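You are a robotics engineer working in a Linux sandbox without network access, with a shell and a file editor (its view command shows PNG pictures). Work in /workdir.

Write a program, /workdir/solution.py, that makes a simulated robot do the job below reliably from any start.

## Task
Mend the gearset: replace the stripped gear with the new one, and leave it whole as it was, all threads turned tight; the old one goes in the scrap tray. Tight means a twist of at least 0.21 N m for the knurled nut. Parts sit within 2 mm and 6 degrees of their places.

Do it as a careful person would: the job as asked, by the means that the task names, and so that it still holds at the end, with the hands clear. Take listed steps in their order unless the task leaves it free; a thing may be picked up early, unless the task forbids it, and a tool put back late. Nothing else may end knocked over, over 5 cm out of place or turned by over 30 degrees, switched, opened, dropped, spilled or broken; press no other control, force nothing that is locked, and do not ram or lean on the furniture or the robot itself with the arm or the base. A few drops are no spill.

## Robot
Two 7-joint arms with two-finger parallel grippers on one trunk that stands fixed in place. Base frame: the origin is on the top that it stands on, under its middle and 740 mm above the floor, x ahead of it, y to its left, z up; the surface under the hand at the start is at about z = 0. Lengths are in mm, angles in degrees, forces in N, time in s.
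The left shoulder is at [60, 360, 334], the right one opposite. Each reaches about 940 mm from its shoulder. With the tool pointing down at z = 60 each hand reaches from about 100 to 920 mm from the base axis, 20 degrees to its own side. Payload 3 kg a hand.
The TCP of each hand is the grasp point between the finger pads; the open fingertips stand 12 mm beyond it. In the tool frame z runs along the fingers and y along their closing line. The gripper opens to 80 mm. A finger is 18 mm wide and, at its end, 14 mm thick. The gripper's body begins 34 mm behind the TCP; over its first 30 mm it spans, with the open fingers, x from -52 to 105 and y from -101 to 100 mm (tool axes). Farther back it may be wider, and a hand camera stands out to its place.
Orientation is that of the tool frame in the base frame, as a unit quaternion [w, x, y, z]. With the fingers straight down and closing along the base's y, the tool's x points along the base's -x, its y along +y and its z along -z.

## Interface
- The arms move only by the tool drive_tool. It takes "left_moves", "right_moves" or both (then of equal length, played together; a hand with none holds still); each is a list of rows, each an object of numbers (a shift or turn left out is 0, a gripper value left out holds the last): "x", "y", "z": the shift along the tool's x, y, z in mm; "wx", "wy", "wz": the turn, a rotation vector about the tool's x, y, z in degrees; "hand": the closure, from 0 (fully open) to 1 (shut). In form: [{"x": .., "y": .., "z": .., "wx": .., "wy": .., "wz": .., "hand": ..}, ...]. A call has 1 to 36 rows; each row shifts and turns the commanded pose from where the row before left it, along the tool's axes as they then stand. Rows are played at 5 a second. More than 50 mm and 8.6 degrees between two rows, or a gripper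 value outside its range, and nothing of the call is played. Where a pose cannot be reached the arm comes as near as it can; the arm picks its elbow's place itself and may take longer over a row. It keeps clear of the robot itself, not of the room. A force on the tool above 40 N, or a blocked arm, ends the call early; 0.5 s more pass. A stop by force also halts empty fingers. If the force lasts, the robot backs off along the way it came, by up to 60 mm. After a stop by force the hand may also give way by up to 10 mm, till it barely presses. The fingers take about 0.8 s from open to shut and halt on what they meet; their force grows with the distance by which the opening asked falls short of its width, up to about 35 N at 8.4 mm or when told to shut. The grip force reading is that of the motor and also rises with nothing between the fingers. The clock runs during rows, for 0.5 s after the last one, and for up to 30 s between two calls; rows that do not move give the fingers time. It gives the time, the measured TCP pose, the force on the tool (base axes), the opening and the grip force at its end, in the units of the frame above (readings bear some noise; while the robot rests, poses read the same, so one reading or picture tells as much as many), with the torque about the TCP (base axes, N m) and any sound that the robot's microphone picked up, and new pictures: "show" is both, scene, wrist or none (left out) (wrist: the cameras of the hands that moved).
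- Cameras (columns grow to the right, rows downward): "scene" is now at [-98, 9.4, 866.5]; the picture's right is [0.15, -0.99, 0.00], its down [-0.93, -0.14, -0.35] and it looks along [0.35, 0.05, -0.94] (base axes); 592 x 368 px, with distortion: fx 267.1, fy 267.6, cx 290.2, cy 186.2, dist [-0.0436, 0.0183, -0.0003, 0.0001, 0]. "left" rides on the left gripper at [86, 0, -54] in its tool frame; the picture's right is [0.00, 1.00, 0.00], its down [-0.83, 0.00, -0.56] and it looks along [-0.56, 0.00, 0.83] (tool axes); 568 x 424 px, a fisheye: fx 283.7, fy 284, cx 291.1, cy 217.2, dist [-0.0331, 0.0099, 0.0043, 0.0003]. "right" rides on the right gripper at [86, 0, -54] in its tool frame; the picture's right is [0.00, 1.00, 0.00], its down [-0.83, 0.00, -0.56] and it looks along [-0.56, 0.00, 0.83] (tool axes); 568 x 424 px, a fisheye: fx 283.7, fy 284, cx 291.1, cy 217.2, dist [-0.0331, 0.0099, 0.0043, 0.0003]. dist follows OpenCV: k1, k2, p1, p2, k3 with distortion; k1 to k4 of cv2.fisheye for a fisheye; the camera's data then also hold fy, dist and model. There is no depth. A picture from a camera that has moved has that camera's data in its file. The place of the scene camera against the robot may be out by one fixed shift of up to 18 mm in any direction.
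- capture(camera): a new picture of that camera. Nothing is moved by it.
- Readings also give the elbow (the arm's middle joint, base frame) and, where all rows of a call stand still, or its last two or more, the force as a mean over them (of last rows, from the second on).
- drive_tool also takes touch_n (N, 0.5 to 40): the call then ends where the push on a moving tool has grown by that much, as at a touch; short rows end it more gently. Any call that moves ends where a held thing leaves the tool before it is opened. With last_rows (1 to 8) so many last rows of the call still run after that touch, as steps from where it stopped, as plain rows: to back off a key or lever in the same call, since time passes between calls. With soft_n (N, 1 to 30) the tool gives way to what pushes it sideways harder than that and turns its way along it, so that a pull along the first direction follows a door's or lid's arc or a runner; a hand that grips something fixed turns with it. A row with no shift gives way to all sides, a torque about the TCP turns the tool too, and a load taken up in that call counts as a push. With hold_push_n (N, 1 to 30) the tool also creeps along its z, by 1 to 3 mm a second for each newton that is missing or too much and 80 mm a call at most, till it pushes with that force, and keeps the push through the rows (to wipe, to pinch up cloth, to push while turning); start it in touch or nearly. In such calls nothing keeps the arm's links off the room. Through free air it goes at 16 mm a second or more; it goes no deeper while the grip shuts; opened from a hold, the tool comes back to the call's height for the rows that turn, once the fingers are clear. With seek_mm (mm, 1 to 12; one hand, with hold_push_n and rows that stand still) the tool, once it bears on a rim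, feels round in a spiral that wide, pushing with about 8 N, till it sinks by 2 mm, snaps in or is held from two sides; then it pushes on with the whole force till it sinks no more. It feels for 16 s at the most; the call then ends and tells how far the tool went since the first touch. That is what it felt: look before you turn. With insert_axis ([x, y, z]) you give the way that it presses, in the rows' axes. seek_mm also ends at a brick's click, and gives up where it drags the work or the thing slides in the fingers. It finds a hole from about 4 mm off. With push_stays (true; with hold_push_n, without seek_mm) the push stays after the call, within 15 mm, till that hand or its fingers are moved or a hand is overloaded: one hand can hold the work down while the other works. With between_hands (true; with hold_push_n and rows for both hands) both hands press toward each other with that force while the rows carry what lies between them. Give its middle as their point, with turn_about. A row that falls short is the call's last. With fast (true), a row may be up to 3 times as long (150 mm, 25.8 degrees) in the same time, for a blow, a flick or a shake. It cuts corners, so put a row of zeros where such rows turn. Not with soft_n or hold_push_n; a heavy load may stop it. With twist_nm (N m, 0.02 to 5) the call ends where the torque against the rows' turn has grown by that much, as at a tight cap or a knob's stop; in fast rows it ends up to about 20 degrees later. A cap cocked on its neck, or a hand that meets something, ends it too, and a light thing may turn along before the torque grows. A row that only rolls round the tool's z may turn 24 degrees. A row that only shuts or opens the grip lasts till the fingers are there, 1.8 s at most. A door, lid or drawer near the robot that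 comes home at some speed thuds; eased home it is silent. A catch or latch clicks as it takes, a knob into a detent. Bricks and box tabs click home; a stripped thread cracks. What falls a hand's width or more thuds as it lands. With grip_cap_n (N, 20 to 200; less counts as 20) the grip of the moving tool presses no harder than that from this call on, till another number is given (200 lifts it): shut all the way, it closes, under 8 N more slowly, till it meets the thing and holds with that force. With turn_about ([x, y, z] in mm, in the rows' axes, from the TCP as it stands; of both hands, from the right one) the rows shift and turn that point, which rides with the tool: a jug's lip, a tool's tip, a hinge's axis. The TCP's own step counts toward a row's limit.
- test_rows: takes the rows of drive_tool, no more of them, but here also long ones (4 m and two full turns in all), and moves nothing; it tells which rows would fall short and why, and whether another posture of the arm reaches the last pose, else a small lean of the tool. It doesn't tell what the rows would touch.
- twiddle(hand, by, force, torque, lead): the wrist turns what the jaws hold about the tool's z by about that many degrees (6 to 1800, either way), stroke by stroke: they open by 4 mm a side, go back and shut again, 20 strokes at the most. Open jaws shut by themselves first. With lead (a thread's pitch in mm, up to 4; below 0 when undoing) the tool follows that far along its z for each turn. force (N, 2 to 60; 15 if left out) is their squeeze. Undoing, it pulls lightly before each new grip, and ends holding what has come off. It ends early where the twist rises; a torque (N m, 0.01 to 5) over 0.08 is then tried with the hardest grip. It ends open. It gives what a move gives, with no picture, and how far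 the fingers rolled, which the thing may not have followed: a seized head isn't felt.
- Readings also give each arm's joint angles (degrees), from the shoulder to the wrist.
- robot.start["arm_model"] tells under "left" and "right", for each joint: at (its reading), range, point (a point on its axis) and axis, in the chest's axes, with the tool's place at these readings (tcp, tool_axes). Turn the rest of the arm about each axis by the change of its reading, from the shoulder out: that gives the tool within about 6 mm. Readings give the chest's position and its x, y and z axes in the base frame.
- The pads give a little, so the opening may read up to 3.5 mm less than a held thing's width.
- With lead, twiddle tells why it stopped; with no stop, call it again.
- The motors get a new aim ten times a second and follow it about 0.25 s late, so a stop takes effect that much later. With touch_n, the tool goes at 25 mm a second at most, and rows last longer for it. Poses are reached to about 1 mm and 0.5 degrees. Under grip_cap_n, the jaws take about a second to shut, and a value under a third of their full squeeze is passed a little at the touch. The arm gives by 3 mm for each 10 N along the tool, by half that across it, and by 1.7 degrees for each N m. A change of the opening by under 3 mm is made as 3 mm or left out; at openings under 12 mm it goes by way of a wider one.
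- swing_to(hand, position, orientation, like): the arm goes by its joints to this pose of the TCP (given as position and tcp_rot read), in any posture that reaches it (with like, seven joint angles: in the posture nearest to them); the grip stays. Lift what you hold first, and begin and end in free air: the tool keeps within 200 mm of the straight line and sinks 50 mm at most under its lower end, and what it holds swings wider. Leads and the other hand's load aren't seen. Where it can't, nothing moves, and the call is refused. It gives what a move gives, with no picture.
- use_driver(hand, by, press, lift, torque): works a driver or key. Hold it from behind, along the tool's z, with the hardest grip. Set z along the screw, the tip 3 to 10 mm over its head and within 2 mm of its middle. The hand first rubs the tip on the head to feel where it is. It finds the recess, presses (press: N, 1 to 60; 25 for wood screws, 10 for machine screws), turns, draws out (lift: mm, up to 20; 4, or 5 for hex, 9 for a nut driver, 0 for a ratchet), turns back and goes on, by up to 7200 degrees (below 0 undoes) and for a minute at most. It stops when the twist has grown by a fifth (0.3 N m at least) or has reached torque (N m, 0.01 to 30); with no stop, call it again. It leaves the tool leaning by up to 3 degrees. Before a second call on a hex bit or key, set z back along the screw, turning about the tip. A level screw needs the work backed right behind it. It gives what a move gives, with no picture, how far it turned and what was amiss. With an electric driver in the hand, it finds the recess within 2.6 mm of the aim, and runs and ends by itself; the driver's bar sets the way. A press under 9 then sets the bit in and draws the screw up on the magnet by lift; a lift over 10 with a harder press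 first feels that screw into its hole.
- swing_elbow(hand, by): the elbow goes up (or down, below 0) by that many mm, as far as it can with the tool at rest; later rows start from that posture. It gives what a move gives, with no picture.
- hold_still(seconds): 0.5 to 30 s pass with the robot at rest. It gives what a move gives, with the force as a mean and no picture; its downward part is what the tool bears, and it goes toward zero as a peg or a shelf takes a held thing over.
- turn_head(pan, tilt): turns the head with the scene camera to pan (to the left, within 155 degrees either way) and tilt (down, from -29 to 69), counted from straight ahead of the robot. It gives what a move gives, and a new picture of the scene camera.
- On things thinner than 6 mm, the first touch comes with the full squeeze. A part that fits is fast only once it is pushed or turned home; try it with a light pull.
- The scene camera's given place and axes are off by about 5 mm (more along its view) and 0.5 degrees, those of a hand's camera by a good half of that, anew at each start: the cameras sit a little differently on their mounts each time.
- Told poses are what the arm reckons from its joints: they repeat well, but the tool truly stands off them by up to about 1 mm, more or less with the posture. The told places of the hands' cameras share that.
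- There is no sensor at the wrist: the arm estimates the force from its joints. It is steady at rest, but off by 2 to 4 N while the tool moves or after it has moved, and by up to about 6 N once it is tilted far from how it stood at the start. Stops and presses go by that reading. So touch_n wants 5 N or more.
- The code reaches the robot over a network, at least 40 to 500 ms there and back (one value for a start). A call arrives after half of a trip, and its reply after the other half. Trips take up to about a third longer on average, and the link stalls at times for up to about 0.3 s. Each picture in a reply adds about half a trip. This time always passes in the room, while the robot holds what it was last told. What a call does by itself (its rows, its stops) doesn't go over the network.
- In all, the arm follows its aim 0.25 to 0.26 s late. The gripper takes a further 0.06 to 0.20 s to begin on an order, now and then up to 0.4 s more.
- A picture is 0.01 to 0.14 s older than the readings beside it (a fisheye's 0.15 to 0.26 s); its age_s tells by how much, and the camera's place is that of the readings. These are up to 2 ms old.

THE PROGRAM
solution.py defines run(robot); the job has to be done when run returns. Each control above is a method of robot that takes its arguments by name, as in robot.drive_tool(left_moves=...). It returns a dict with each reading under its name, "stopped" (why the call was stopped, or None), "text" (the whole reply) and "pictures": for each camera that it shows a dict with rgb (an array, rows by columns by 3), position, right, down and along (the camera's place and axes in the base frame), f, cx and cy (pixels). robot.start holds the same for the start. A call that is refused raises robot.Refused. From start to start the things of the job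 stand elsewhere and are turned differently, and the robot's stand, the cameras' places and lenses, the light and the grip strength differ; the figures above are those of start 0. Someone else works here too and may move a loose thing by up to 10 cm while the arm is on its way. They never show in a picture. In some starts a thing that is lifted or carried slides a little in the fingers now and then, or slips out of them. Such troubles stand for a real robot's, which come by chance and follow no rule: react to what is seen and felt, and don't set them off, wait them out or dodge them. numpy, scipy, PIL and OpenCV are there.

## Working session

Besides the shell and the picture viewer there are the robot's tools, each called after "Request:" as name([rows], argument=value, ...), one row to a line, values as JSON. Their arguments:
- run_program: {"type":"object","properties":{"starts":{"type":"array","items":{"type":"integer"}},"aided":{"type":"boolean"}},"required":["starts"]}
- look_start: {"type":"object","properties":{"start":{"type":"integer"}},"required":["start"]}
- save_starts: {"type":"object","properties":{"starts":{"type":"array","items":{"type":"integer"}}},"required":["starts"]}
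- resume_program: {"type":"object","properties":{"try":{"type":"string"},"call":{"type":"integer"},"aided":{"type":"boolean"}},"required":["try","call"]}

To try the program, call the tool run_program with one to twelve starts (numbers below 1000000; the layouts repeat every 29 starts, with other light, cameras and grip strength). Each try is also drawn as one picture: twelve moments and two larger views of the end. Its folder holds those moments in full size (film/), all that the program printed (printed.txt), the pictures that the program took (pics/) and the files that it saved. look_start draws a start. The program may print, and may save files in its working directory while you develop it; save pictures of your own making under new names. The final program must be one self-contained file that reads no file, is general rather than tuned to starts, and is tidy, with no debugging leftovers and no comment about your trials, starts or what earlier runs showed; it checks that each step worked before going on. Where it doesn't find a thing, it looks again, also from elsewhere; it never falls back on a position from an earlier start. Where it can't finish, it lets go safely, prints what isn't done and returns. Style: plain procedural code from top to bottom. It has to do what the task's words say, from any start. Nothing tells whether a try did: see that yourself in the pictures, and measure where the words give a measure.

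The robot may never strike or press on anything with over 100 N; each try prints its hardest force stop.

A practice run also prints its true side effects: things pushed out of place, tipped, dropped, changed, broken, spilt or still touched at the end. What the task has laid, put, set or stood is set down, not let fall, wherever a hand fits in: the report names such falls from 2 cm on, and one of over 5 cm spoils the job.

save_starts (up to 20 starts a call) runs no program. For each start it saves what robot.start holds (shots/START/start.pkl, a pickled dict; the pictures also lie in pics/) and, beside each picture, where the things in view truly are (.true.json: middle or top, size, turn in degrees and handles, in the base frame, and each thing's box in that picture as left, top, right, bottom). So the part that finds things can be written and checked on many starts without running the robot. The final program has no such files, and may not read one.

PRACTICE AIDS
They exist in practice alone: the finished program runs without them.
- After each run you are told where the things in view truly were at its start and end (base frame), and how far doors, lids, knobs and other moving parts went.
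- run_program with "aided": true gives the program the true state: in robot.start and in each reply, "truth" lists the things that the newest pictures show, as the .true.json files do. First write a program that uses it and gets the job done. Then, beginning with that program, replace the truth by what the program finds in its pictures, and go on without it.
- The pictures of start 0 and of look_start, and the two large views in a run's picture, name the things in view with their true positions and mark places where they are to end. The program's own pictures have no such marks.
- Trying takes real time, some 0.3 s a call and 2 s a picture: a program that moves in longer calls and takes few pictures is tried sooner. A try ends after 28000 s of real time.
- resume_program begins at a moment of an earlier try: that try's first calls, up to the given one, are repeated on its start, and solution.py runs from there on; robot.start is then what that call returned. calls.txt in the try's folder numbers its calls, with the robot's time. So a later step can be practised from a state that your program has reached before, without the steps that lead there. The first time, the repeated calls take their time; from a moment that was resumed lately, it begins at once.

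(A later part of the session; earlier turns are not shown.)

```bash
cd /workdir && cat src/10_base.py src/50_plan.py src/60_move.py
```

```text
"""Mend the gearset: take off nut, sleeve and retainer, change the stripped gear, build it up again.

Lengths are in mm and angles in degrees. A pose is a 4 x 4 matrix in the base frame.
`job` is a namespace with all that is known: the last readings, the poses of the things and
a map of heights. Things are found by their colour and measured by fitting their edges.
"""
from contextlib import suppress
from types import SimpleNamespace

import cv2
import numpy as np
from scipy import ndimage
from scipy.sparse.csgraph import dijkstra
from scipy.spatial.transform import Rotation

HANDS = ("left", "right")
NUT, SLEEVE, RETAINER, OLD, NEW = "nut", "sleeve", "retainer", "stripped gear", "new gear"
TRAY, MOTOR = "tray", "motor"

# A part's frame lies in the middle of its lower face. radius: where it is gripped; grip: the
# TCP's height over that face; seat: the height of that face in the gearset; peg: the top of
# the shaft or pin that it goes on; turn: the angle by which its shape repeats.
PARTS = {
    NUT: dict(radius=16.5, height=12.5, grip=13.0, seat=110.6, peg=126, turn=0),
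    SLEEVE: dict(radius=10.2, height=15.6, grip=13.5, seat=95.0, peg=126, turn=0),
    RETAINER: dict(radius=13.6, height=15.0, grip=17.0, seat=80.0, peg=126, turn=120),
    OLD: dict(radius=26.0, height=14.0, grip=13.5, seat=65.0, peg=88, turn=0),
    NEW: dict(radius=26.0, height=14.0, grip=13.5, seat=65.0, peg=88, turn=15),
}
SIDED = (NUT, RETAINER)  # these have a right way up
PINS = ((-36.0, 0.0), (18.0, -31.18), (18.0, 31.18))
PITCH, THREAD = 1.75, 10.5  # of the nut: its way for each turn, and its whole way on the thread
TRAY_FLOOR = 4.0
TORQUE = 0.35  # N m; the nut counts as tight from 0.21 on
BENCH = np.array([300.0, 0.0, 0.0])
REST = np.array([0.0, -20, 0, 112, 0, 100, 0])  # the joint angles of an idle arm
SURVEYS = ([(290, 170, 0, 30), (470, 170, 0, 30), (530, 130, -170, 10), (470, 360, 0, 30)],
           [(380, 130, -90, 20), (330, 450, 0, 30), (560, 250, 0, 30), (470, 360, 0, 30)])
GEARSET_MATCH, TRAY_MATCH, PART_MATCH, HELD_MATCH, FOUND_MATCH = 0.2, 0.2, 0.2, 0.15, 0.25


class GiveUp(Exception):
    """The job cannot be finished."""


class Setback(Exception):
    """A step went wrong; look again and repeat it."""


# ---------------------------------------------------------------- poses

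def pose(position=(0, 0, 0), turn=(0, 0, 0)):
    """The pose with this position and this rotation vector."""
    result = np.eye(4)
    result[:3, :3] = cv2.Rodrigues(np.radians(np.asarray(turn, float)))[0]
    result[:3, 3] = position
    return result


def spun(angle):
    return pose(turn=(0, 0, angle))


def raised(frame, by):
    return pose((0, 0, by)) @ frame


def inverse(frame):
    return np.linalg.inv(frame)


def carried(frame, points):
    """Points of a frame (or of a stack of frames) in the frame above it."""
    return points @ np.swapaxes(frame[..., :3, :3], -1, -2) + frame[..., None, :3, 3]


def turn_of(matrix):
    return Rotation.from_matrix(matrix[..., :3, :3]).as_rotvec(degrees=True)


def tilt_of(frame):
    return np.degrees(np.arccos(np.clip(frame[2, 2], -1, 1)))


def yaw_of(frame):
    return np.degrees(np.arctan2(frame[1, 0], frame[0, 0]))


def apart(one, other):
    return np.linalg.norm(one[:3, 3] - other[:3, 3])


def askew(one, other):
    return np.linalg.norm(turn_of(inverse(one) @ other))


def nudged(frame, step):
    """The frame shifted by step[:3] and turned about its origin by step[3:], in base axes."""
    result = pose(turn=step[3:]) @ frame
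    result[:3, 3] = frame[:3, 3] + step[:3]
    return result


def downward(position, yaw, lean=0):
    """A tool pose with the fingers down. At yaw 0 the camera is on the robot's side; lean raises it."""
    return pose(position, (0, 0, yaw)) @ pose(turn=(0, 180 + lean, 0))


MOUNT = pose((86, 0, -54), (0, -34.2, 0)) @ spun(90)


# ---------------------------------------------------------------- the map of heights

CELL = 2.5
GRID = np.dstack(np.meshgrid(np.arange(-100, 850, CELL), np.arange(-850, 850, CELL), indexing="ij"))
TALL = 300


def heights_at(heights, points):
    cells = np.round((points[..., :2] - GRID[0, 0]) / CELL).astype(int)
    found = heights[cells[..., 0].clip(0, len(heights) - 1), cells[..., 1].clip(0, heights.shape[1] - 1)]
    return np.where(cells[..., 0] < 0, np.where(found > TALL + 50, found, 0), found)


def widened(heights, by):
    size = 2 * int(round(by / CELL)) + 1
    return cv2.dilate(heights, cv2.getStructuringElement(cv2.MORPH_ELLIPSE, (size, size)))


def carve(shots):
    """How high things can stand at each place, given that the pictures see bare wood past them."""
    places = GRID[::2, ::2]
    heights = np.full(places.shape[:2], TALL, np.float32)
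    for shot in shots:
        bare = cv2.morphologyEx(shot.colours["wood"], cv2.MORPH_OPEN, np.ones((5, 5), np.uint8))
        for z in range(0, TALL, 10):
            spots = project(shot, np.dstack([places, np.full(heights.shape, z)]))
            heights[(sample(bare, spots) > 0.7) & in_picture(shot, spots) & (heights > z)] = z
    return heights.repeat(2, 0).repeat(2, 1)


def footprint(frame, half_x, half_y):
    local = (GRID - frame[:2, 3]) @ frame[:2, :2]
    return (np.abs(local[..., 0]) < half_x) & (np.abs(local[..., 1]) < half_y)


def level_ridges(heights):
    """Let a long thing stand as high at its ends as in its middle: at the ends one sees under its overhang."""
    labels, count = ndimage.label(widened(-widened(-np.minimum(heights, 1), 50), 50))
    for label in range(1, count + 1):
        centre, size, angle = cv2.minAreaRect(GRID[labels == label].astype(np.float32))
        if 250 < max(size) < 600 and centre[0] > 200:
            frame = pose((*centre, 0), (0, 0, angle + 90 * (size[1] > size[0])))
            cells = footprint(frame, max(size) / 2 + CELL, min(size) / 2 + CELL)
            along, across = ((GRID[cells] - centre) @ frame[:2, :2] // 4).astype(int).T
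            inner = np.abs(along) < along.max() / 2
            bands = across - across.min() + 1
            profile = ndimage.median(heights[cells][inner], bands[inner], np.arange(bands.max() + 1))
            heights[cells] = np.fmax(heights[cells], np.array(profile)[bands])


def map_room(job, shots):
    """Map the walls, the mast and all things that are no part of the job."""
    heights = carve(shots)
    bare = heights == 0
    heights = widened(cv2.morphologyEx(heights, cv2.MORPH_OPEN, np.ones((3, 3), np.uint8)), 5)
    heights[GRID[:, 0, 0] > GRID[bare.sum(1) > 20, 0, 0].max()] = 2000
    heights[:, GRID[0, :, 1] < GRID[0, bare.sum(0) > 20, 1].min()] = 2000
    heights[footprint(pose((-60, 0, 0)), 95, 25)] = 2000
    job.room = heights
    for name in job.poses:
        unmap(job, name)
    level_ridges(job.room)


def unmap(job, name):
    """Take a thing that is known by its shape out of the map of the room."""
    half_x, half_y = {MOTOR: (60, 80), TRAY: (65, 50)}.get(name, 2 * [extent_of(SHAPES[name])])
    frame = job.poses[name] if name in (MOTOR, TRAY) else pose(middle(name, job.poses[name]))
    job.room[footprint(frame, half_x + 22, half_y + 22) & (job.room < (TALL if name == MOTOR else 110))] = 0
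    job.room[footprint(frame, 0.9 * half_x, 0.9 * half_y) & (job.room <= TALL)] = 0
    job.room = cv2.morphologyEx(job.room, cv2.MORPH_OPEN, np.ones((5, 5), np.uint8))


def shun(job, frame, radius, height=1):
    """Count the bench round this pose as taken by something of this height."""
    job.room[np.linalg.norm(GRID - frame[:2, 3], axis=2) < radius] += height


def obstacles(job, without=None):
    """Maps of heights with the job's things in them: snug, roomy, and for the middle of an arm's link."""
    heights = job.room.copy()
    things = [(MOTOR, gearset_shape(job, without))] + [(name, SHAPES[name]) for name in job.poses if name not in
                                                       (MOTOR, without) and (name == TRAY or not is_seated(job, name))]
    for name, body in things:
        near = np.abs(GRID - job.poses[name][:2, 3]).max(2) < 110
        for solid in body.solids:
            solid = moved_solid(job.poses[name], solid)
            solid = solid[solid[:, 2] > -0.02]
            room = solid[:, 3] + np.where(solid[:, 2] < 0.5, 3, 0.5) - GRID[near] @ solid[:, :2].T
            heights[near] = np.maximum(heights[near], (room / solid[:, 2].clip(1e-3)).min(1).clip(0, 130))
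    links = np.max([widened(heights, aside) + up for aside, up in ((55, 15), (45, 40), (30, 55))], 0)
    return SimpleNamespace(snug=heights, roomy=widened(heights, 10), links=links)


# ---------------------------------------------------------------- planning for an arm

def make_arm(start, hand):
    """The arm's axes, its tool and the centres of balls that fill its links, in the model's posture."""
    model = start["arm_model"][hand]
    chest = pose(start["chest position"])
    chest[:3, :3] = np.transpose(start["chest axes"])
    tool = pose(model["tcp"])
    tool[:3, :3] = Rotation.from_matrix(np.transpose(model["tool_axes"])).as_matrix()
    tool, point = chest @ tool, carried(chest, np.array(model["point"], float))
    axis = np.array(model["axis"], float) @ chest[:3, :3].T
    balls = [(0, point[0] + side * axis[1]) for side in (-65, 0, 65)] + [(1, (point[0] + point[2]) / 2)]
    balls += [(2, point[3] + side * axis[3]) for side in (-50, 50)]
    balls += [(3, point[3] + part * (point[4] - point[3])) for part in (0.3, 0.6)]
    balls += [(4, point[4] + side * axis[5]) for side in (-35, 35)]
    balls += [(6, carried(tool, np.array([0, 0, back]))[0]) for back in (-225, -160)]
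    return SimpleNamespace(at=np.array(model["at"]), limits=np.array(model["range"]), point=point, axis=axis, tool=tool,
                           links=[link for link, _ in balls], balls=np.array([ball for _, ball in balls]))


def link_moves(arm, joints):
    """For rows of joint angles: how each link has moved from the model's posture."""
    turns = Rotation.from_rotvec(((joints - arm.at)[..., None] * arm.axis).reshape(-1, 3), degrees=True)
    moves = np.tile(np.eye(4), (len(joints), 7, 1, 1))
    moves[..., :3, :3] = turns.as_matrix().reshape(-1, 7, 3, 3)
    moves[..., :3, 3] = arm.point - (moves[..., :3, :3] @ arm.point[..., None])[..., 0]
    for link in range(1, 7):
        moves[:, link] = moves[:, link - 1] @ moves[:, link]
    return moves


def tool_at(arm, joints):
    return link_moves(arm, joints[None])[0, 6] @ arm.tool


def balls_of(arm, moves):
    return carried(moves[:, arm.links], arm.balls[:, None])[:, :, 0]


def roll_sense(arm):
    """By how much the last joint's reading grows as the tool turns about its z."""
    return np.sign(arm.axis[6] @ arm.tool[:3, 2])


def rough_joints(arm, goals, twist=0):
    """Postures with the elbow up, and turned aside by `twist`, from which to solve for the goals."""
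    towards = goals[:, :3, 3] - 200 * goals[:, :3, 2] - arm.point[0]
    joints = np.tile((0.0, 0, 0, 130, 0, 50, 0), (len(goals), 1))
    joints[:, 0] = arm.axis[0, 2] * np.degrees(np.arctan2(towards[:, 1], towards[:, 0])) + twist
    joints[:, 2] = -twist
    offset = inverse(link_moves(arm, joints)[:, 6] @ arm.tool) @ goals
    joints[:, 6] = roll_sense(arm) * np.degrees(np.arctan2(offset[:, 1, 0], offset[:, 0, 0]))
    return joints


def posture(arm, goal):
    return solve(arm, goal[None], rough_joints(arm, goal[None]), 60)[0][0]


def idle(arm, point):
    """The posture of an arm while the other one works at this point: the shoulder turns its narrow side to it."""
    x, y, _ = point - arm.point[0]
    turn = arm.axis[0, 2] * np.degrees(np.arctan2(y, x))
    return REST + (turn, 0, -turn, 0, 0, 0, 0)


def solve(arm, goals, joints, rounds=30):
    """Joint angles near the given ones that bring the tool to the goals, and whether they do."""
    low, high = arm.limits.T + [[2.5], [-2.5]]
    for _ in range(rounds):
        moves = link_moves(arm, joints)
        tools = moves[:, 6] @ arm.tool
        error = np.hstack([goals[:, :3, 3] - tools[:, :3, 3],
                           4 * turn_of(goals[:, :3, :3] @ tools[:, :3, :3].transpose(0, 2, 1))])
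        axes = (moves[..., :3, :3] @ arm.axis[..., None])[..., 0]
        levers = tools[:, None, :3, 3] - carried(moves, arm.point[:, None])[:, :, 0]
        rates = np.concatenate([np.radians(np.cross(axes, levers)), 4 * axes], 2)
        step = (rates @ np.linalg.solve(rates.transpose(0, 2, 1) @ rates + 0.1 * np.eye(6), error[..., None]))[..., 0]
        joints = joints + step / np.maximum(1, np.abs(step[:, :6]).max(1, keepdims=True) / 15)
        joints[:, :6] = joints[:, :6].clip(low[:6], high[:6])
    joints[:, 6] = (joints[:, 6] - arm.limits[6].mean() + 180) % 360 - 180 + arm.limits[6].mean()
    return joints, (np.abs(error).max(1) < 1) & (joints[:, 6] > low[6]) & (joints[:, 6] < high[6])


def hand_points(width):
    """Points on the skin of the fingers, the gripper, its camera and the wrist, in the tool frame."""
    gap = width / 2
    half = [(x, gap + y, z) for x in (-9, 0, 9) for y, z in ((0, 12.7), (7, 12.7), (14, 12.7), (14, -6), (26, -25))]
    half += [(x, y, -34) for y in range(4, 103, 7) for x in (-17, -6, 6, 17)]
    half += [(x * (30 - y / 8), y, z) for y in range(4, 103, 14) for x in (-1, 1) for z in (-55, -100)]
    half += [(x, y, -44.5) for y in (3, 10, 16) for x in (-53, -44, -35, -26)]
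    half += [(x, y, z) for y in (3, 10, 16)
             for x, z in ((-53, -82), (111, -68), (102, -56), (94, -48), (85, -53), (76, -60))]
    half += [(x, 3, -56 - 0.4 * (110 - x)) for x in range(36, 76, 8)]
    half += [(x, y, z) for x, y in ((45, 10), (-45, 10), (25, 95), (-25, 95)) for z in (-115, -155)]
    return np.vstack([half, np.multiply(half, (1, -1, 1))])


def clearance(heights, tools, points):
    """For each tool pose: by how much its lowest point is over the map."""
    places = carried(tools, points)
    return (places[..., 2] - heights_at(heights, places)).min(-1)


def link_gap(arm, maps, moves):
    """For rows of postures: by how much the links, from the elbow on, are clear of the room."""
    balls = balls_of(arm, moves)[:, 4:]
    return (balls[..., 2] - heights_at(maps.links, balls)).min(1)


def self_gap(job, hand, moves, points, other_joints):
    """For rows of postures: by how much forearm and hand are well clear of the rest of the robot."""
    arm, other = job.arms[hand], job.arms[other_hand(hand)]
    other_moves = link_moves(other, other_joints[None])
    balls, skin = balls_of(arm, moves), carried(moves[:, 6] @ arm.tool, points[::7])
    other_palm = carried(other_moves[0, 6] @ other.tool, np.array([(0, 60, -50), (0, -60, -50), (60, 0, -50)]))
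    fixed = np.vstack([balls_of(other, other_moves)[0], other_palm])
    fixed = np.concatenate([np.broadcast_to(fixed, (len(moves),) + fixed.shape), balls[:, :4]], 1)
    columns = np.linalg.norm(skin[:, :, None, :2] - [arm.point[0, :2], other.point[0, :2]], axis=3).min(2)
    columns -= np.select([skin[..., 2] < 150, skin[..., 2] < arm.point[0, 2]], [119, 100], -100)
    return np.min([np.linalg.norm(balls[:, 6:, None] - fixed[:, None], axis=3).min((1, 2)) - 145,
                   np.linalg.norm(skin[:, :, None] - fixed[:, None], axis=3).min((1, 2)) - 80, columns.min(1)], 0)


def strain(arm, joints):
    """How awkward rows of joint angles are."""
    room = np.minimum(joints - arm.limits[:, 0], arm.limits[:, 1] - joints)
    return (25 * (ramp(room, 20, 0) ** 2).sum(1) + 0.04 * np.abs(joints[:, [2, 4]]).sum(1)
            + (np.abs(joints[:, 4]) - 70).clip(0))


def rank(job, hand, maps, goals, costs, lift, points):
    """The ways to come down by `lift` onto one of the goals, the best first: (cost, goal, joint angles above it)."""
    arm, goals, costs = job.arms[hand], np.array(goals), np.array(costs, float)
    for barred in job.barred[hand]:
        near = np.linalg.norm((goals - barred)[:, :3, 3], axis=1) < 12
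        costs += 100 * (near & (goals[:, :3, 0] @ barred[:3, 0] > 0.93))
    order = np.argsort(costs)[:4000]
    goals, costs = goals[order], costs[order]
    costs += np.where(clearance(maps.snug, goals, points) < 0, np.inf, 0)
    costs += 1.5 * (-clearance(maps.roomy, goals, points)).clip(0, 15)
    order = np.argsort(costs)[:min(300, np.isfinite(costs).sum())].repeat(3)
    if not len(order):
        return []
    goals, costs = goals[order], costs[order]
    joints = rough_joints(arm, goals, np.resize((0, 45, -45), len(goals)))
    other_joints = idle(job.arms[other_hand(hand)], goals[0, :3, 3])
    for share, rounds in ((0, 30), (0.5, 8), (1, 8)):
        before = joints
        joints, reached = solve(arm, raised(goals, share * lift), joints, rounds)
        moves = link_moves(arm, joints)
        gap = np.minimum(link_gap(arm, maps, moves), self_gap(job, hand, moves, points, other_joints) + 10)
        reached &= (gap > -10) & (share == 0 or np.abs(joints - before).max(1) < 40)
        costs = costs + np.where(reached, strain(arm, joints) / 3 + 0.02 * (25 - gap).clip(0) ** 2, np.inf)
    costs += 0.02 * np.abs(joints - joints_of(job, hand)).sum(1)
    return [(costs[k], goals[k], joints[k]) for k in np.argsort(costs) if np.isfinite(costs[k])]


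def distinct(ways, by, most):
    """The first ranked ways whose postures differ by this many degrees."""
    kept = []
    for way in ways:
        if len(kept) < most and all((np.abs(way[2] - other[2]) > (*6 * [by], 40)).any() for other in kept):
            kept.append(way)
    return kept


def gaps_of(job, hand, maps, joints, points):
    """For rows of joint angles: the gaps of hand, links and robot itself, which must not fall below 0, and a risk."""
    arm = job.arms[hand]
    moves = link_moves(arm, joints)
    tools = moves[:, 6] @ arm.tool
    gaps = np.array([clearance(maps.snug, tools, points) - 4, link_gap(arm, maps, moves) + 10,
                     self_gap(job, hand, moves, points, joints_of(job, other_hand(hand))) + 25])
    return gaps, ramp(clearance(maps.roomy, tools, points), 12, 0) + (ramp(gaps[1:], 40, 0) ** 2).sum(0)


def roadmap(job, hand, maps, joints, points):
    """A net of postures: the present one, the wanted one, and free ones beside and above these two."""
    arm, ends = job.arms[hand], np.array([joints_of(job, hand), joints])
    shifts = np.array([pose((x, y, z)) for x, y in ((0, 0), (80, 0), (0, 80), (0, -80), (130, 130), (130, -130))
                       for z in (0, 50, 110, 200, 300)][1:])
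    starts = ends.repeat(len(shifts), 0)
    goals = np.tile(shifts, (2, 1, 1)) @ link_moves(arm, starts)[:, 6] @ arm.tool
    vias, reached = solve(arm, goals, starts)
    vias = np.vstack([vias[reached & (goals[:, 2, 3] < 480) & (np.abs(vias - starts).max(1) < 90)], REST])
    gaps, risk = gaps_of(job, hand, maps, vias, points)
    nodes = np.vstack([ends, vias[(gaps.min(0) > 0) & (risk < 0.5)]])
    costs = 15 + np.linalg.norm((nodes - nodes[:, None]) * (1, 1, 0.7, 1, 0.4, 0.4, 0.2), axis=2)
    return SimpleNamespace(nodes=nodes, costs=costs, checked=set())


def is_direct(way):
    """Whether a way of the tool keeps as near to the straight line as a swing must."""
    astray = np.linalg.norm(way[:, None] - np.linspace(way[0], way[-1], 20), axis=2).min(1)
    return astray.max() < 190 and way[:, 2].min() > way[[0, -1], 2].min() - 45


def route(job, hand, maps, net, points, start):
    """The nodes by which the arm gets from `start` to the wanted posture, clear of all things and low if laden."""
    arm = job.arms[hand]
    while True:
        total, onward = dijkstra(net.costs.T, indices=1, return_predecessors=True)
        if np.isinf(total[start]):
            return []
        path = [start]
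        while path[-1] != 1:
            path.append(onward[path[-1]])
        fresh = set(zip(path, path[1:])) - net.checked
        if not fresh:
            return path[1:]
        net.checked |= fresh
        for leg in fresh:
            one, other = net.nodes[list(leg)]
            steps = np.linspace(one, other, 2 + int(np.abs(other - one).max() / 1.5))
            gaps, risk = gaps_of(job, hand, maps, steps, points)
            way = (link_moves(arm, steps)[:, 6] @ arm.tool)[:, :3, 3]
            free = is_direct(way) and (gaps.min(1) >= np.minimum(gaps[:, [0, -1]].min(1) - 1, 0)).all()
            lofty = ramp(way[:, 2], 120, 420) * (hand in job.held)
            net.costs[leg] += 8 * (risk + lofty).sum() if free else np.inf


# ---------------------------------------------------------------- moving and looking

def other_hand(hand):
    return HANDS[1 - HANDS.index(hand)]


def joints_of(job, hand):
    return np.array(job.now[hand + "_joint angles"], float)


def width_of(job, hand):
    return job.now[hand + "_gripper_width"]


def tool_of(job, hand):
    frame, (w, x, y, z) = pose(job.now[hand + "_position"]), job.now[hand + "_tcp_rot"]
    frame[:3, :3] = Rotation.from_quat([x, y, z, w]).as_matrix()
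    return frame


def skin_of(job, hand):
    """The hand's points, with those of a part that it holds."""
    points = hand_points(width_of(job, hand))
    if hand in job.held:
        name, frame = job.held[hand]
        points = np.vstack([points, carried(frame, SHAPES[name].edges[::6, :3])])
    return points


def lose(job, name, near):
    """Note that a thing has to be sought, and where to begin."""
    job.poses.pop(name, None)
    on_top = np.linalg.norm((near - job.poses[MOTOR])[:2, 3]) < 60
    job.hints[name] = np.array([*near[:2, 3], 60 * on_top])


def note(job, reply):
    """Keep a reply's readings, and see that what a hand held is still in it."""
    job.now = reply
    for hand, (name, _) in list(job.held.items()):
        if width_of(job, hand) < 0.4 * PARTS[name]["radius"] or "held thing left" in (reply["stopped"] or ""):
            del job.held[hand]
            lose(job, name, tool_of(job, hand))
            job.aim[hand] = tool_of(job, hand)
            raise Setback(f"the {name} slipped from the fingers")
    return reply


def row_of(shift, turn):
    return dict(zip(("x", "y", "z", "wx", "wy", "wz"), map(float, (*shift, *turn))))


def rows_between(start, goal, step):
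    run, turn = goal[:3, 3] - start[:3, 3], turn_of(inverse(start) @ goal)
    count = int(np.clip(np.ceil(max(np.linalg.norm(run) / step, np.linalg.norm(turn) / 8)), 1, 36))
    return [row_of(run / count @ (start @ pose(turn=turn * k / count))[:3, :3], turn / count) for k in range(count)]


def verdict(job, hand, goal):
    """What the robot has to say about a straight move to the goal."""
    step = inverse(job.aim[hand]) @ goal
    return job.robot.test_rows(**{hand + "_moves": [row_of(step[:3, 3], turn_of(step))]})["text"]


def play(job, hand, rows, goal, **options):
    """Play rows that lead to the goal; says whether the tool got there without a stop."""
    reply = job.robot.drive_tool(**{hand + "_moves": rows}, **options)
    job.aim[hand] = goal
    note(job, reply)
    tool = tool_of(job, hand)
    arrived = not reply["stopped"] and apart(tool, goal) < 7 and askew(tool, goal) < 4
    if not arrived:
        job.aim[hand] = tool
    return arrived


def drive(job, hand, goal, step=15, **options):
    """Move the tool in a straight line."""
    return play(job, hand, rows_between(job.aim[hand], goal, step), goal, **options)


def rise(job, hand, height):
    """Lift the tool straight up to this height."""
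    goal = raised(job.aim[hand], max(0, height - job.aim[hand][2, 3]))
    return drive(job, hand, goal, 10)


def back_off(job, hand, goal, lift):
    """Rise from a way down that has failed, and prefer other ways from now on."""
    job.barred[hand].append(goal)
    rise(job, hand, goal[2, 3] + lift)


def set_width(job, hand, width):
    return note(job, job.robot.drive_tool(**{hand + "_moves": [{"hand": float(np.clip(1 - width / 80, 0, 1))}]}))


def swing(job, hand, joints, goal):
    """Go by the joints to a pose; says whether the robot took the order and carried it out."""
    x, y, z, w = Rotation.from_matrix(goal[:3, :3]).as_quat().tolist()
    try:
        reply = job.robot.swing_to(hand=hand, position=goal[:3, 3].tolist(), orientation=[w, x, y, z],
                                   like=joints.tolist())
    except job.robot.Refused:
        return False
    job.aim[hand] = goal
    note(job, reply)
    if reply["stopped"]:
        job.aim[hand] = tool_of(job, hand)
        rise(job, hand, job.aim[hand][2, 3] + 30)
        raise Setback(f"the {hand} arm was stopped on its way")
    return True


def travel(job, hand, maps, joints, goal):
    """Bring the tool to a pose in free air, round all that is known; says whether it got there."""
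    points, here = skin_of(job, hand), 0
    net = roadmap(job, hand, maps, joints, points)
    for _ in range(3):
        for node in route(job, hand, maps, net, points, here):
            if not swing(job, hand, net.nodes[node], goal if node == 1 else tool_at(job.arms[hand], net.nodes[node])):
                net.costs[here, node] = np.inf
                break
            here = node
        if here == 1:
            return True
    return False


def rest(job, hand, point=BENCH):
    """Put an arm out of the way of the other one, which is to work at this point."""
    joints = idle(job.arms[hand], point)
    if np.abs(joints_of(job, hand) - joints).max() > 15:
        travel(job, hand, obstacles(job), joints, tool_at(job.arms[hand], joints))


def hover(job, hand, maps, ways, lift):
    """Go to `lift` over the best of the ranked goals that the robot can come down onto, and give that goal."""
    failures = 0
    for _, goal, joints in distinct(ways, 8, 80):
        rest(job, other_hand(hand), goal[:3, 3])
        if failures and "no clear posture reaches" in verdict(job, hand, goal):
            continue
        if travel(job, hand, maps, joints, raised(goal, lift)) and "fall short" not in verdict(job, hand, goal):
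            return goal
        failures += 1
        if failures == 12:
            break
    return None


def look(job, hand):
    """A picture of the hand's camera with the arm at rest."""
    reply = note(job, job.robot.drive_tool(**{hand + "_moves": [{"x": 0}]}, show="wrist"))
    shot = make_shot(reply["pictures"][hand], tool_of(job, hand), job.mounts[hand], width_of(job, hand))
    shot.hand = hand
    return shot


def remount(job, shots):
    """Place earlier pictures anew with the cameras' mounts as they are known now."""
    for shot in shots:
        shot.camera = shot.tool @ job.mounts[shot.hand]
    return shots


def look_at(job, hands, point, distance, earlier=()):
    """A picture of a point from about this far, and from another side than the earlier pictures."""
    maps, ways = obstacles(job), {}
    for hand in hands:
        goals, costs = [], []
        for yaw in range(0, 360, 30):
            for lean in (0, 15, 30):
                for far in (1, 1.25, 1.6):
                    turn = downward((0, 0, 0), yaw, lean)
                    goal = pose(point - (turn @ job.mounts[hand] @ pose((0, 0, far * distance)))[:3, 3]) @ turn
                    alike = [goal[:2, 1] @ shot.tool[:2, 1] for shot in earlier]
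                    goals.append(goal)
                    costs.append(0.4 * lean + 40 * (far - 1) + 60 * max([0.0] + alike) + 30 * (hand != job.worker))
        ways[hand] = rank(job, hand, maps, goals, costs, 0, hand_points(80) + (0, 0, 15))
    for hand in sorted((hand for hand in hands if ways[hand]), key=lambda hand: ways[hand][0][0]):
        set_width(job, hand, 80)
        if hover(job, hand, maps, ways[hand], 0) is not None:
            return look(job, hand)
    return None
```

```bash
cd /workdir && cat src/40_find.py src/70_survey.py; ls runs | tail -20; ls dev/states
```

```text
# ---------------------------------------------------------------- finding things

def middle(name, frame):
    return carried(frame, np.array([0, 0, PARTS[name]["height"] / 2]))[0]


def turned_over(name):
    return pose((0, 0, PARTS[name]["height"]), (180, 0, 0))


def slant_of(frame):
    """How far a part is from lying flat, on either face."""
    return min(tilt_of(frame), 180 - tilt_of(frame))


def on_its_side(frame):
    return slant_of(frame) > 60


def laid_flat(name, frame, floor):
    """The pose that a part takes when it settles on a floor at this height."""
    flat = pose((*middle(name, frame)[:2], floor), (0, 0, yaw_of(frame)))
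    return flat @ turned_over(name) if name in SIDED and frame[2, 2] < 0 else flat


def extent_of(body):
    return np.hypot(body.edges[:, 0], body.edges[:, 1]).max()


def colour_layer(shots, colour, places):
    """The share of a colour at a grid of places, as a mean over the pictures that show them."""
    total, views = 0, 0.1
    for shot in shots:
        spots = project(shot, places)
        inside = in_picture(shot, spots)
        total = total + inside * sample(shot.colours[colour], spots)
        views = views + inside * (1 - sample(shot.hand_mask, spots))
    return (total / views).astype(np.float32)


def openness(room, places):
    """How likely a part is to lie at these places: 1 on the bare bench, less near low things, 0 on tall ones."""
    heights = heights_at(room, places)
    return np.select([(places[..., 0] < -60) | (heights >= 70), heights > 0], [0, 0.7], 1)


def colour_search(body, shots, attitudes, centre, radius, step, room=None):
    """Poses near `centre`, a point on the support, at which the body's colours suit the pictures; the best first.

    With a map of the room, open places come first.
    """
    extent = extent_of(body)
    rim, size = int((1.3 * extent + 30) / step), 2 * int(radius / step) + 1
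    across = (np.arange(size + 2 * rim) - size // 2 - rim) * step
    places = np.dstack(np.meshgrid(centre[0] + across, centre[1] + across, centre[2:], indexing="ij"))
    allowed = 1 if room is None else openness(room, places[rim:rim + size, rim:rim + size])
    layers, found = {}, []
    for attitude in attitudes:
        groups = [(colour, carried(attitude, points), False) for colour, points in body.patches.items()]
        if body.halo:
            groups.append((body.halo, ring(1.3 * extent + 3, 4, 16)[:, :3], True))
        score = allowed
        for colour, points, absent in groups:
            share = 0
            for i, j, level in np.round(points / (step, step, 5)).astype(int) + (rim, rim, 0):
                if (colour, level) not in layers:
                    layers[colour, level] = colour_layer(shots, colour, places + (0, 0, 5 * level))
                share = share + layers[colour, level][i:i + size, j:j + size] / len(points)
            score = score * (0.25 + (1 - share if absent else share))
        tops = np.argwhere((score > 0) & (score == ndimage.maximum_filter(score, int(extent / step) + 2)))
        for i, j in tops[np.argsort(-score[tuple(tops.T)])[:12]]:
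            found.append((score[i, j], pose(places[i + rim, j + rim]) @ attitude))
    return [frame for _, frame in sorted(found, key=lambda entry: -entry[0])]


def by_place(frames, places, each):
    """Of ranked poses, the first few at each of the first few distinct places."""
    groups = []
    for frame in frames:
        near = [group for group in groups if apart(group[0], frame) < 35]
        if near:
            near[0].append(frame)
        elif len(groups) < places:
            groups.append([frame])
    return [frame for group in groups for frame in group[:each]]


def match_of(body, shots, frame, others=(), slack=0.8):
    return edge_match(body, shots, frame, others, slack) * colour_match(body, shots, frame, others)


def strict_match(body, shots, frame, others):
    """Like match_of, but each picture counts alike, and only by the direction in which it shows the fewest edges."""
    total = 0
    for shot in shots:
        marks, normals = edge_marks(body, shot, frame, others, 0.8)
        weakest = 2 * np.linalg.eigvalsh(normals.T * marks @ normals)[0] / (len(marks) + 10)
        total += weakest * colour_match(body, [shot], frame, others)
    return total / len(shots)


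def best_fit(body, shots, guesses, spread, others=(), judge=match_of):
    """Fit each guess by its edges; gives the best match and its pose."""
    frames = [fit_pose(body, shots, guess, spread, (6, 4, 3, 2, 1.5), others) for guess in guesses]
    matches = [judge(body, shots, frame, others) for frame in frames]
    return (max(matches), frames[np.argmax(matches)]) if frames else (0.0, None)


def seat_of(job, name):
    """Where the part belongs in the gearset."""
    x, y = PINS[job.pin] if name in (OLD, NEW) else (0, 0)
    return job.poses[MOTOR] @ pose((x, y, PARTS[name]["seat"]))


def sound_seats(job):
    """Where the two sound gears sit, in the frame of the gearset."""
    return np.array([pose((*pin, PARTS[NEW]["seat"])) for number, pin in enumerate(PINS) if number != job.pin])


def is_seated(job, name):
    if name not in job.poses or tilt_of(job.poses[name]) > 5:
        return False
    offset = (inverse(seat_of(job, name)) @ job.poses[name])[:3, 3]
    return np.hypot(offset[0], offset[1]) < 2 and abs(offset[2]) < 1.8


def gearset_shape(job, without=None):
    """The motor with its two sound gears and the parts that are in their seats."""
    placed = [(SHAPES[MOTOR], pose())]
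    placed += [(SHAPES[NEW], seat @ spun(job.phase)) for seat in sound_seats(job)]
    placed += [(SHAPES[name], inverse(job.poses[MOTOR]) @ seat_of(job, name))
               for name in PARTS if name != without and is_seated(job, name)]
    return combined(placed)


def solids_of(job, without=None):
    """The solids of the gearset and the tray in the base frame."""
    solids = [moved_solid(job.poses[MOTOR], solid) for solid in gearset_shape(job, without).solids]
    if TRAY in job.poses and without != TRAY:
        solids += [moved_solid(job.poses[TRAY], solid) for solid in SHAPES[TRAY].solids]
    return solids


def move_gearset(job, frame):
    """Take a new pose for the gearset, and the seated parts along with it."""
    for name in [name for name in PARTS if is_seated(job, name)]:
        job.poses[name] = frame @ inverse(job.poses[MOTOR]) @ job.poses[name]
    job.poses[MOTOR] = frame


def sight_gearset(job, shots, centre, radius):
    """The match and pose of the gearset, sought anywhere near `centre`."""
    body = gearset_shape(job)
    guesses = colour_search(body, shots, [spun(yaw) for yaw in range(0, 360, 6)], centre, radius, 4)
    return best_fit(body, shots, by_place(guesses, 1, 2), (5, 5, 4, 0.2, 0.2, 4))


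def worn_pin(job, shots):
    """The number of the pin whose gear is not white."""
    return int(np.argmin([colour_match(SHAPES[NEW], shots, job.poses[MOTOR] @ pose((*pin, 65))) for pin in PINS]))


def sight_tray(job, shots, centre, radius, others=()):
    guesses = colour_search(SHAPES[TRAY], shots, [spun(yaw) for yaw in range(0, 180, 6)], centre, radius, 4)
    return best_fit(SHAPES[TRAY], shots, by_place(guesses, 2, 2), (5, 5, 1, 0.1, 0.1, 4),
                    solids_of(job, TRAY) + list(others))


def attitudes(name, tilts):
    """The ways in which a part may lie at these tilts, as poses over the origin of its support."""
    found = []
    for tilt in tilts:
        for heading in range(0, 360, 30) if tilt % 180 else (0,):
            for spin in range(0, 120, 10) if name == RETAINER else (0,):
                frame = spun(heading) @ pose(turn=(tilt, 0, 0)) @ spun(spin)
                depth = carried(frame, SHAPES[name].edges[:, :3])[:, 2].min()
                found.append(pose(-np.array([*middle(name, frame)[:2], depth])) @ frame)
    return found


def fit_part(name, shots, guesses, spread, others):
    """Like best_fit, with a second pass for the turn about the part's own axis."""
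    match, frame = best_fit(SHAPES[name], shots, guesses, spread, others)
    if frame is None or not PARTS[name]["turn"]:
        return match, frame
    return best_fit(SHAPES[name], shots, [frame @ spun(a) for a in (-5, 0, 5)], np.divide(spread, 2), others)


def sight_flat(job, name, shots, frame, radius):
    """The match and pose of a part that lies flat near this pose, on the same face and floor."""
    floor = middle(name, frame) - (0, 0, PARTS[name]["height"] / 2)
    guesses = colour_search(SHAPES[name], shots, attitudes(name, [0 if frame[2, 2] > 0 else 180]), floor, radius, 2)
    return fit_part(name, shots, [frame] + by_place(guesses, 2, 2), (4, 4, 0.5, 0.2, 0.2, 6), solids_of(job, name))


def sight_on_peg(job, name, shots):
    """The match and pose of a part that is on its shaft or pin, at whatever height and turn."""
    part, body, seat, others = PARTS[name], SHAPES[name], seat_of(job, name), solids_of(job, name)
    guesses = [seat @ pose((0, 0, up)) @ turn for turn in attitudes(name, (0, 180) if name in SIDED else (0,))
               for up in np.arange(0, min(part["peg"] - part["seat"], 18), 2)]
    guesses.sort(key=lambda guess: -match_of(body, shots, guess, others, 1.5))
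    return fit_part(name, shots, guesses[:3], (0.2, 0.2, 1.5, 0.7, 0.7, 4), others)


def sight_fallen(job, name, shots, centre, radius):
    """The match and pose of a part that may lie in any way near `centre`, on the bench or on top of something."""
    body, others, motor = SHAPES[name], solids_of(job, name), job.poses[MOTOR][:3, 3]
    tilts = np.array((0, 20, 40) if name == RETAINER else (0, 20, 40, 65, 90))
    tilts = sorted({*tilts, *(180 - tilts)}) if name in SIDED else tilts
    floor = centre * (1, 1, 0)
    areas = [(floor, radius, [tilt]) for tilt in tilts]
    areas += [(floor + (0, 0, level), radius, (0, 180) if name in SIDED else (0,)) for level in (14, 28)]
    frames = []
    if np.linalg.norm((centre - motor)[:2]) < radius:
        areas += [(motor + (0, 0, level), 66, tilts) for level in (63, 80)]
        frames.append(sight_on_peg(job, name, shots)[1])
    for support, reach, some in areas:
        guesses = colour_search(body, shots, attitudes(name, some), support, reach, 3, job.room)[:200]
        guesses = by_place([guess for guess in guesses if is_possible(job, name, guess)], 3, 3)
        if guesses:
            frame = best_fit(ROUGH[name], shots, guesses, (5, 5, 5, 12, 12, 12), others, strict_match)[1]
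            frames.append(fit_part(name, shots, [frame], (2, 2, 2, 3, 3, 6), others)[1])
    sightings = [(strict_match(body, shots, frame, others) - 0.03, frame)
                 for frame in frames if is_possible(job, name, frame)]
    match, frame = max(sightings, key=lambda entry: entry[0], default=(0.0, None))
    if frame is not None and slant_of(frame) < 12 and middle(name, frame)[2] < 12:
        for side in [frame, frame @ turned_over(name)] if name in SIDED else [frame]:
            flat = sight_flat(job, name, shots, laid_flat(name, side, 0), 10)[1]
            sightings.append((strict_match(body, shots, flat, others), flat))
    return max(sightings, key=lambda entry: entry[0], default=(0.0, None))


def is_possible(job, name, frame):
    """Whether a part can be there: not inside the gearset, in another part's place or in something tall."""
    centre = middle(name, frame)
    others = [middle(other, job.poses[other]) for other in PARTS if other != name and other in job.poses]
    others += [middle(NEW, job.poses[MOTOR] @ seat) for seat in sound_seats(job)]
    x, y, z = middle(name, inverse(job.poses[MOTOR]) @ frame)
    return (np.linalg.norm(others - centre, axis=1).min() > 7 and (np.hypot(x, y) > 55 or z > 60)
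            and z > 0 and openness(job.room, centre) > 0)


# ---------------------------------------------------------------- getting to know the bench

def survey(job, stations):
    """Pictures of the bench by both hands from high up; a station is x, the distance from the middle, yaw and lean."""
    shots = []
    for hand, side in zip(HANDS, (1, -1)):
        for x, aside, yaw, lean in stations:
            goal = downward((x, side * aside, 400), yaw, lean)
            if job.room is None:
                swing(job, hand, posture(job.arms[hand], goal), goal)
            else:
                rest(job, other_hand(hand))
                travel(job, hand, obstacles(job), posture(job.arms[hand], goal), goal)
            shots.append(look(job, hand))
    return shots


def levelled(frame):
    return pose((frame[0, 3], frame[1, 3], 0), (0, 0, yaw_of(frame)))


def calibrate(job, hand):
    """Find how the camera really sits on the hand, from pictures of the gearset from three sides."""
    shots, sightings = [], []
    for distance in (200, 170, 170, 200, 230):
        shot = look_at(job, [hand], carried(job.poses[MOTOR], np.array([0, 0, 85]))[0], distance, shots)
        if shot is not None:
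            match, frame = sight_gearset(job, [shot], levelled(job.poses[MOTOR])[:3, 3], 130)
            if match > GEARSET_MATCH:
                if apart(frame, job.poses[MOTOR]) > 25:
                    shots, sightings = [], []
                move_gearset(job, levelled(frame))
                shots.append(shot)
                sightings.append(frame)
        if len(shots) == 3:
            break
    else:
        raise GiveUp("the gearset could not be seen from close by")
    rates = np.vstack([np.hstack([np.eye(3)[:, :2], -shot.camera[:3, :3]]) for shot in shots] + [0.1 * np.eye(5)[2:]])
    first = np.linalg.lstsq(rates, np.concatenate([frame[:3, 3] for frame in sightings] + [np.zeros(3)]), rcond=None)[0]
    job.mounts[hand] = job.mounts[hand] @ pose(first[2:])
    base = pose((*first[:2], 0), (0, 0, yaw_of(sightings[-1])))

    def place(x, shot):
        return shot.camera @ inverse(pose(x[:3], x[3:6])) @ inverse(shot.camera) @ nudged(base, [*x[6:9], 0, 0, x[9]])

    x = fit(gearset_shape(job), remount(job, shots), place, (2, 2, 2, 0.3, 0.3, 0.3, 2, 2, 0.5, 1), (4, 3, 2, 1.5, 1.5))
    job.mounts[hand] = job.mounts[hand] @ pose(x[:3], x[3:6])
    move_gearset(job, nudged(base, [*x[6:8], 0, 0, 0, x[9]]))
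    return remount(job, shots)


def prepare(robot):
    job = SimpleNamespace(robot=robot, now=robot.start, poses={MOTOR: pose()}, hints={}, held={}, room=None,
                          pin=0, phase=0.0, tight=False, failed=[], barred={hand: [] for hand in HANDS})
    job.arms = {hand: make_arm(robot.start, hand) for hand in HANDS}
    job.aim = {hand: tool_of(job, hand) for hand in HANDS}
    job.mounts = {hand: MOUNT for hand in HANDS}
    for name in (NUT, SLEEVE, RETAINER, OLD):
        job.poses[name] = seat_of(job, name)
    return job


def explore(job):
    """Look over the bench, find the gearset, the tray and the new gear, and calibrate both cameras."""
    shots = []
    swing(job, "right", REST, tool_at(job.arms["right"], REST))
    for stations in SURVEYS:
        shots += survey(job, stations)
        match, frame = sight_gearset(job, shots, BENCH, 500)
        if match > 0.1:
            break
    else:
        raise GiveUp("the gearset was not found")
    move_gearset(job, levelled(frame))
    job.worker = max(HANDS, key=lambda hand: np.linalg.norm(job.arms[hand].point[0] - frame[:3, 3]))
    map_room(job, shots)
    calibrate(job, other_hand(job.worker))
    close = calibrate(job, job.worker)
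    job.pin = worn_pin(job, close)
    job.poses[OLD] = seat_of(job, OLD)
    remount(job, shots)
    match, frame = sight_tray(job, shots, BENCH, 500)
    if match > TRAY_MATCH:
        job.poses[TRAY] = frame
    for spot in likely_spots(job, NEW, shots)[:1]:
        job.poses[NEW] = pose(spot)
    map_room(job, shots + close)


def register(job, shot, others=()):
    """Measure the gearset afresh in this picture."""
    body, expected = gearset_shape(job), levelled(job.poses[MOTOR])
    frame = fit_pose(body, [shot], expected, (2, 2, 1.5, 0.1, 0.1, 0.5), (4, 3, 2, 1.5, 1.5), others)
    if match_of(body, [shot], frame, others) > GEARSET_MATCH:
        move_gearset(job, frame)
        return
    match, frame = sight_gearset(job, [shot], expected[:3, 3], 140)
    if match > GEARSET_MATCH:
        move_gearset(job, levelled(frame))
    raise Setback("the gearset is not where it was")


def tooth_phase(shot, frames, others=()):
    """By how much the gears at these poses have to be turned for their teeth to lie as in the picture."""
    phases = np.arange(-7.5, 7.5, 0.5)
    flanks = shape([teeth(14)], [], {})
    marks = [sum(edge_match(flanks, [shot], frame @ spun(phase), others) for frame in frames) for phase in phases]
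    return float(np.angle(np.sum(marks * np.exp(2j * np.pi * phases / 15)), deg=True) / 24)


def is_on_peg(job, name):
    x, y, z = middle(name, inverse(seat_of(job, name)) @ job.poses[name])
    return np.hypot(x, y) < 3 and z > 0 and slant_of(job.poses[name]) < 8


def observe(job, name, shot):
    """Measure a part afresh in this picture, where it was or near by; notes it as lost if it is not there."""
    known = job.poses[name]
    if is_on_peg(job, name):
        register(job, shot)
        match, frame = sight_on_peg(job, name, [shot])
    elif slant_of(known) < 1:
        match, frame = sight_flat(job, name, [shot], known, 24)
    else:
        match, frame = best_fit(SHAPES[name], [shot], [known], (1, 1, 0.7, 2, 2, 2), solids_of(job, name))
    if match < PART_MATCH:
        lose(job, name, known)
        raise Setback(f"the {name} is not where it was")
    job.poses[name] = frame


def likely_spots(job, name, shots, tilt=0, room=None):
    """Places on the bench at which pictures from afar show the part's colour, the likeliest first."""
    frames = colour_search(SHAPES[name], shots, attitudes(name, [tilt]), BENCH, 700, 4, room)
    return [middle(name, frame) * (1, 1, 0) for frame in by_place(frames, 12, 1) if is_possible(job, name, frame)]


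def inspect(job, name, spot):
    """Look at a place closely from two sides; says whether the thing was found near it."""
    shots = []
    for _ in range(2):
        shot = look_at(job, HANDS, spot, 200, shots)
        shots += [] if shot is None else [shot]
    if not shots:
        return False
    match, frame = sight_tray(job, shots, spot, 130) if name == TRAY else sight_fallen(job, name, shots, spot, 130)
    found = match > (TRAY_MATCH if name == TRAY else FOUND_MATCH) and np.linalg.norm((frame[:3, 3] - spot)[:2]) < 70
    if found:
        job.poses[name] = frame
        if heights_at(job.room, frame[:3, 3]) >= 20:
            unmap(job, name)
    elif match > 0.1 and np.linalg.norm((frame[:3, 3] - spot)[:2]) >= 70:
        job.hints[name] = frame[:3, 3]
    return found


def search(job, name):
    """Find a thing: near where it was last, on the gearset, then all over the bench."""
    for _ in range(2):
        if name in job.hints and inspect(job, name, job.hints.pop(name)):
            return
    for stations in SURVEYS:
        shots = survey(job, stations)
        if name == TRAY:
            spots = [sight_tray(job, shots, BENCH, 500)[1][:3, 3]]
        else:
            flat, on_edge = (likely_spots(job, name, shots, tilt, job.room) for tilt in (0, 90))
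            spots = flat[:1] + [job.poses[MOTOR][:3, 3] + (0, 0, 60)] + on_edge[:1] + flat[1:3] + on_edge[1:3]
        for number, spot in enumerate(spots):
            if any(np.linalg.norm(spot - earlier) < 40 for earlier in spots[:number]):
                continue
            if inspect(job, name, spot) or name in job.hints and inspect(job, name, job.hints.pop(name)):
                return
    raise GiveUp(f"the {name} was not found")

023_start115
023_start116
023_start117
023_start118
023_start119
023_start120
023_start121
024_start67
024_start68
024_start69
024_start70
024_start71
024_start72
024_start73
024_start74
024_start75
024_start76
024_start78
024_start84
025_start72ls: cannot access 'dev/states': No such file or directory
```

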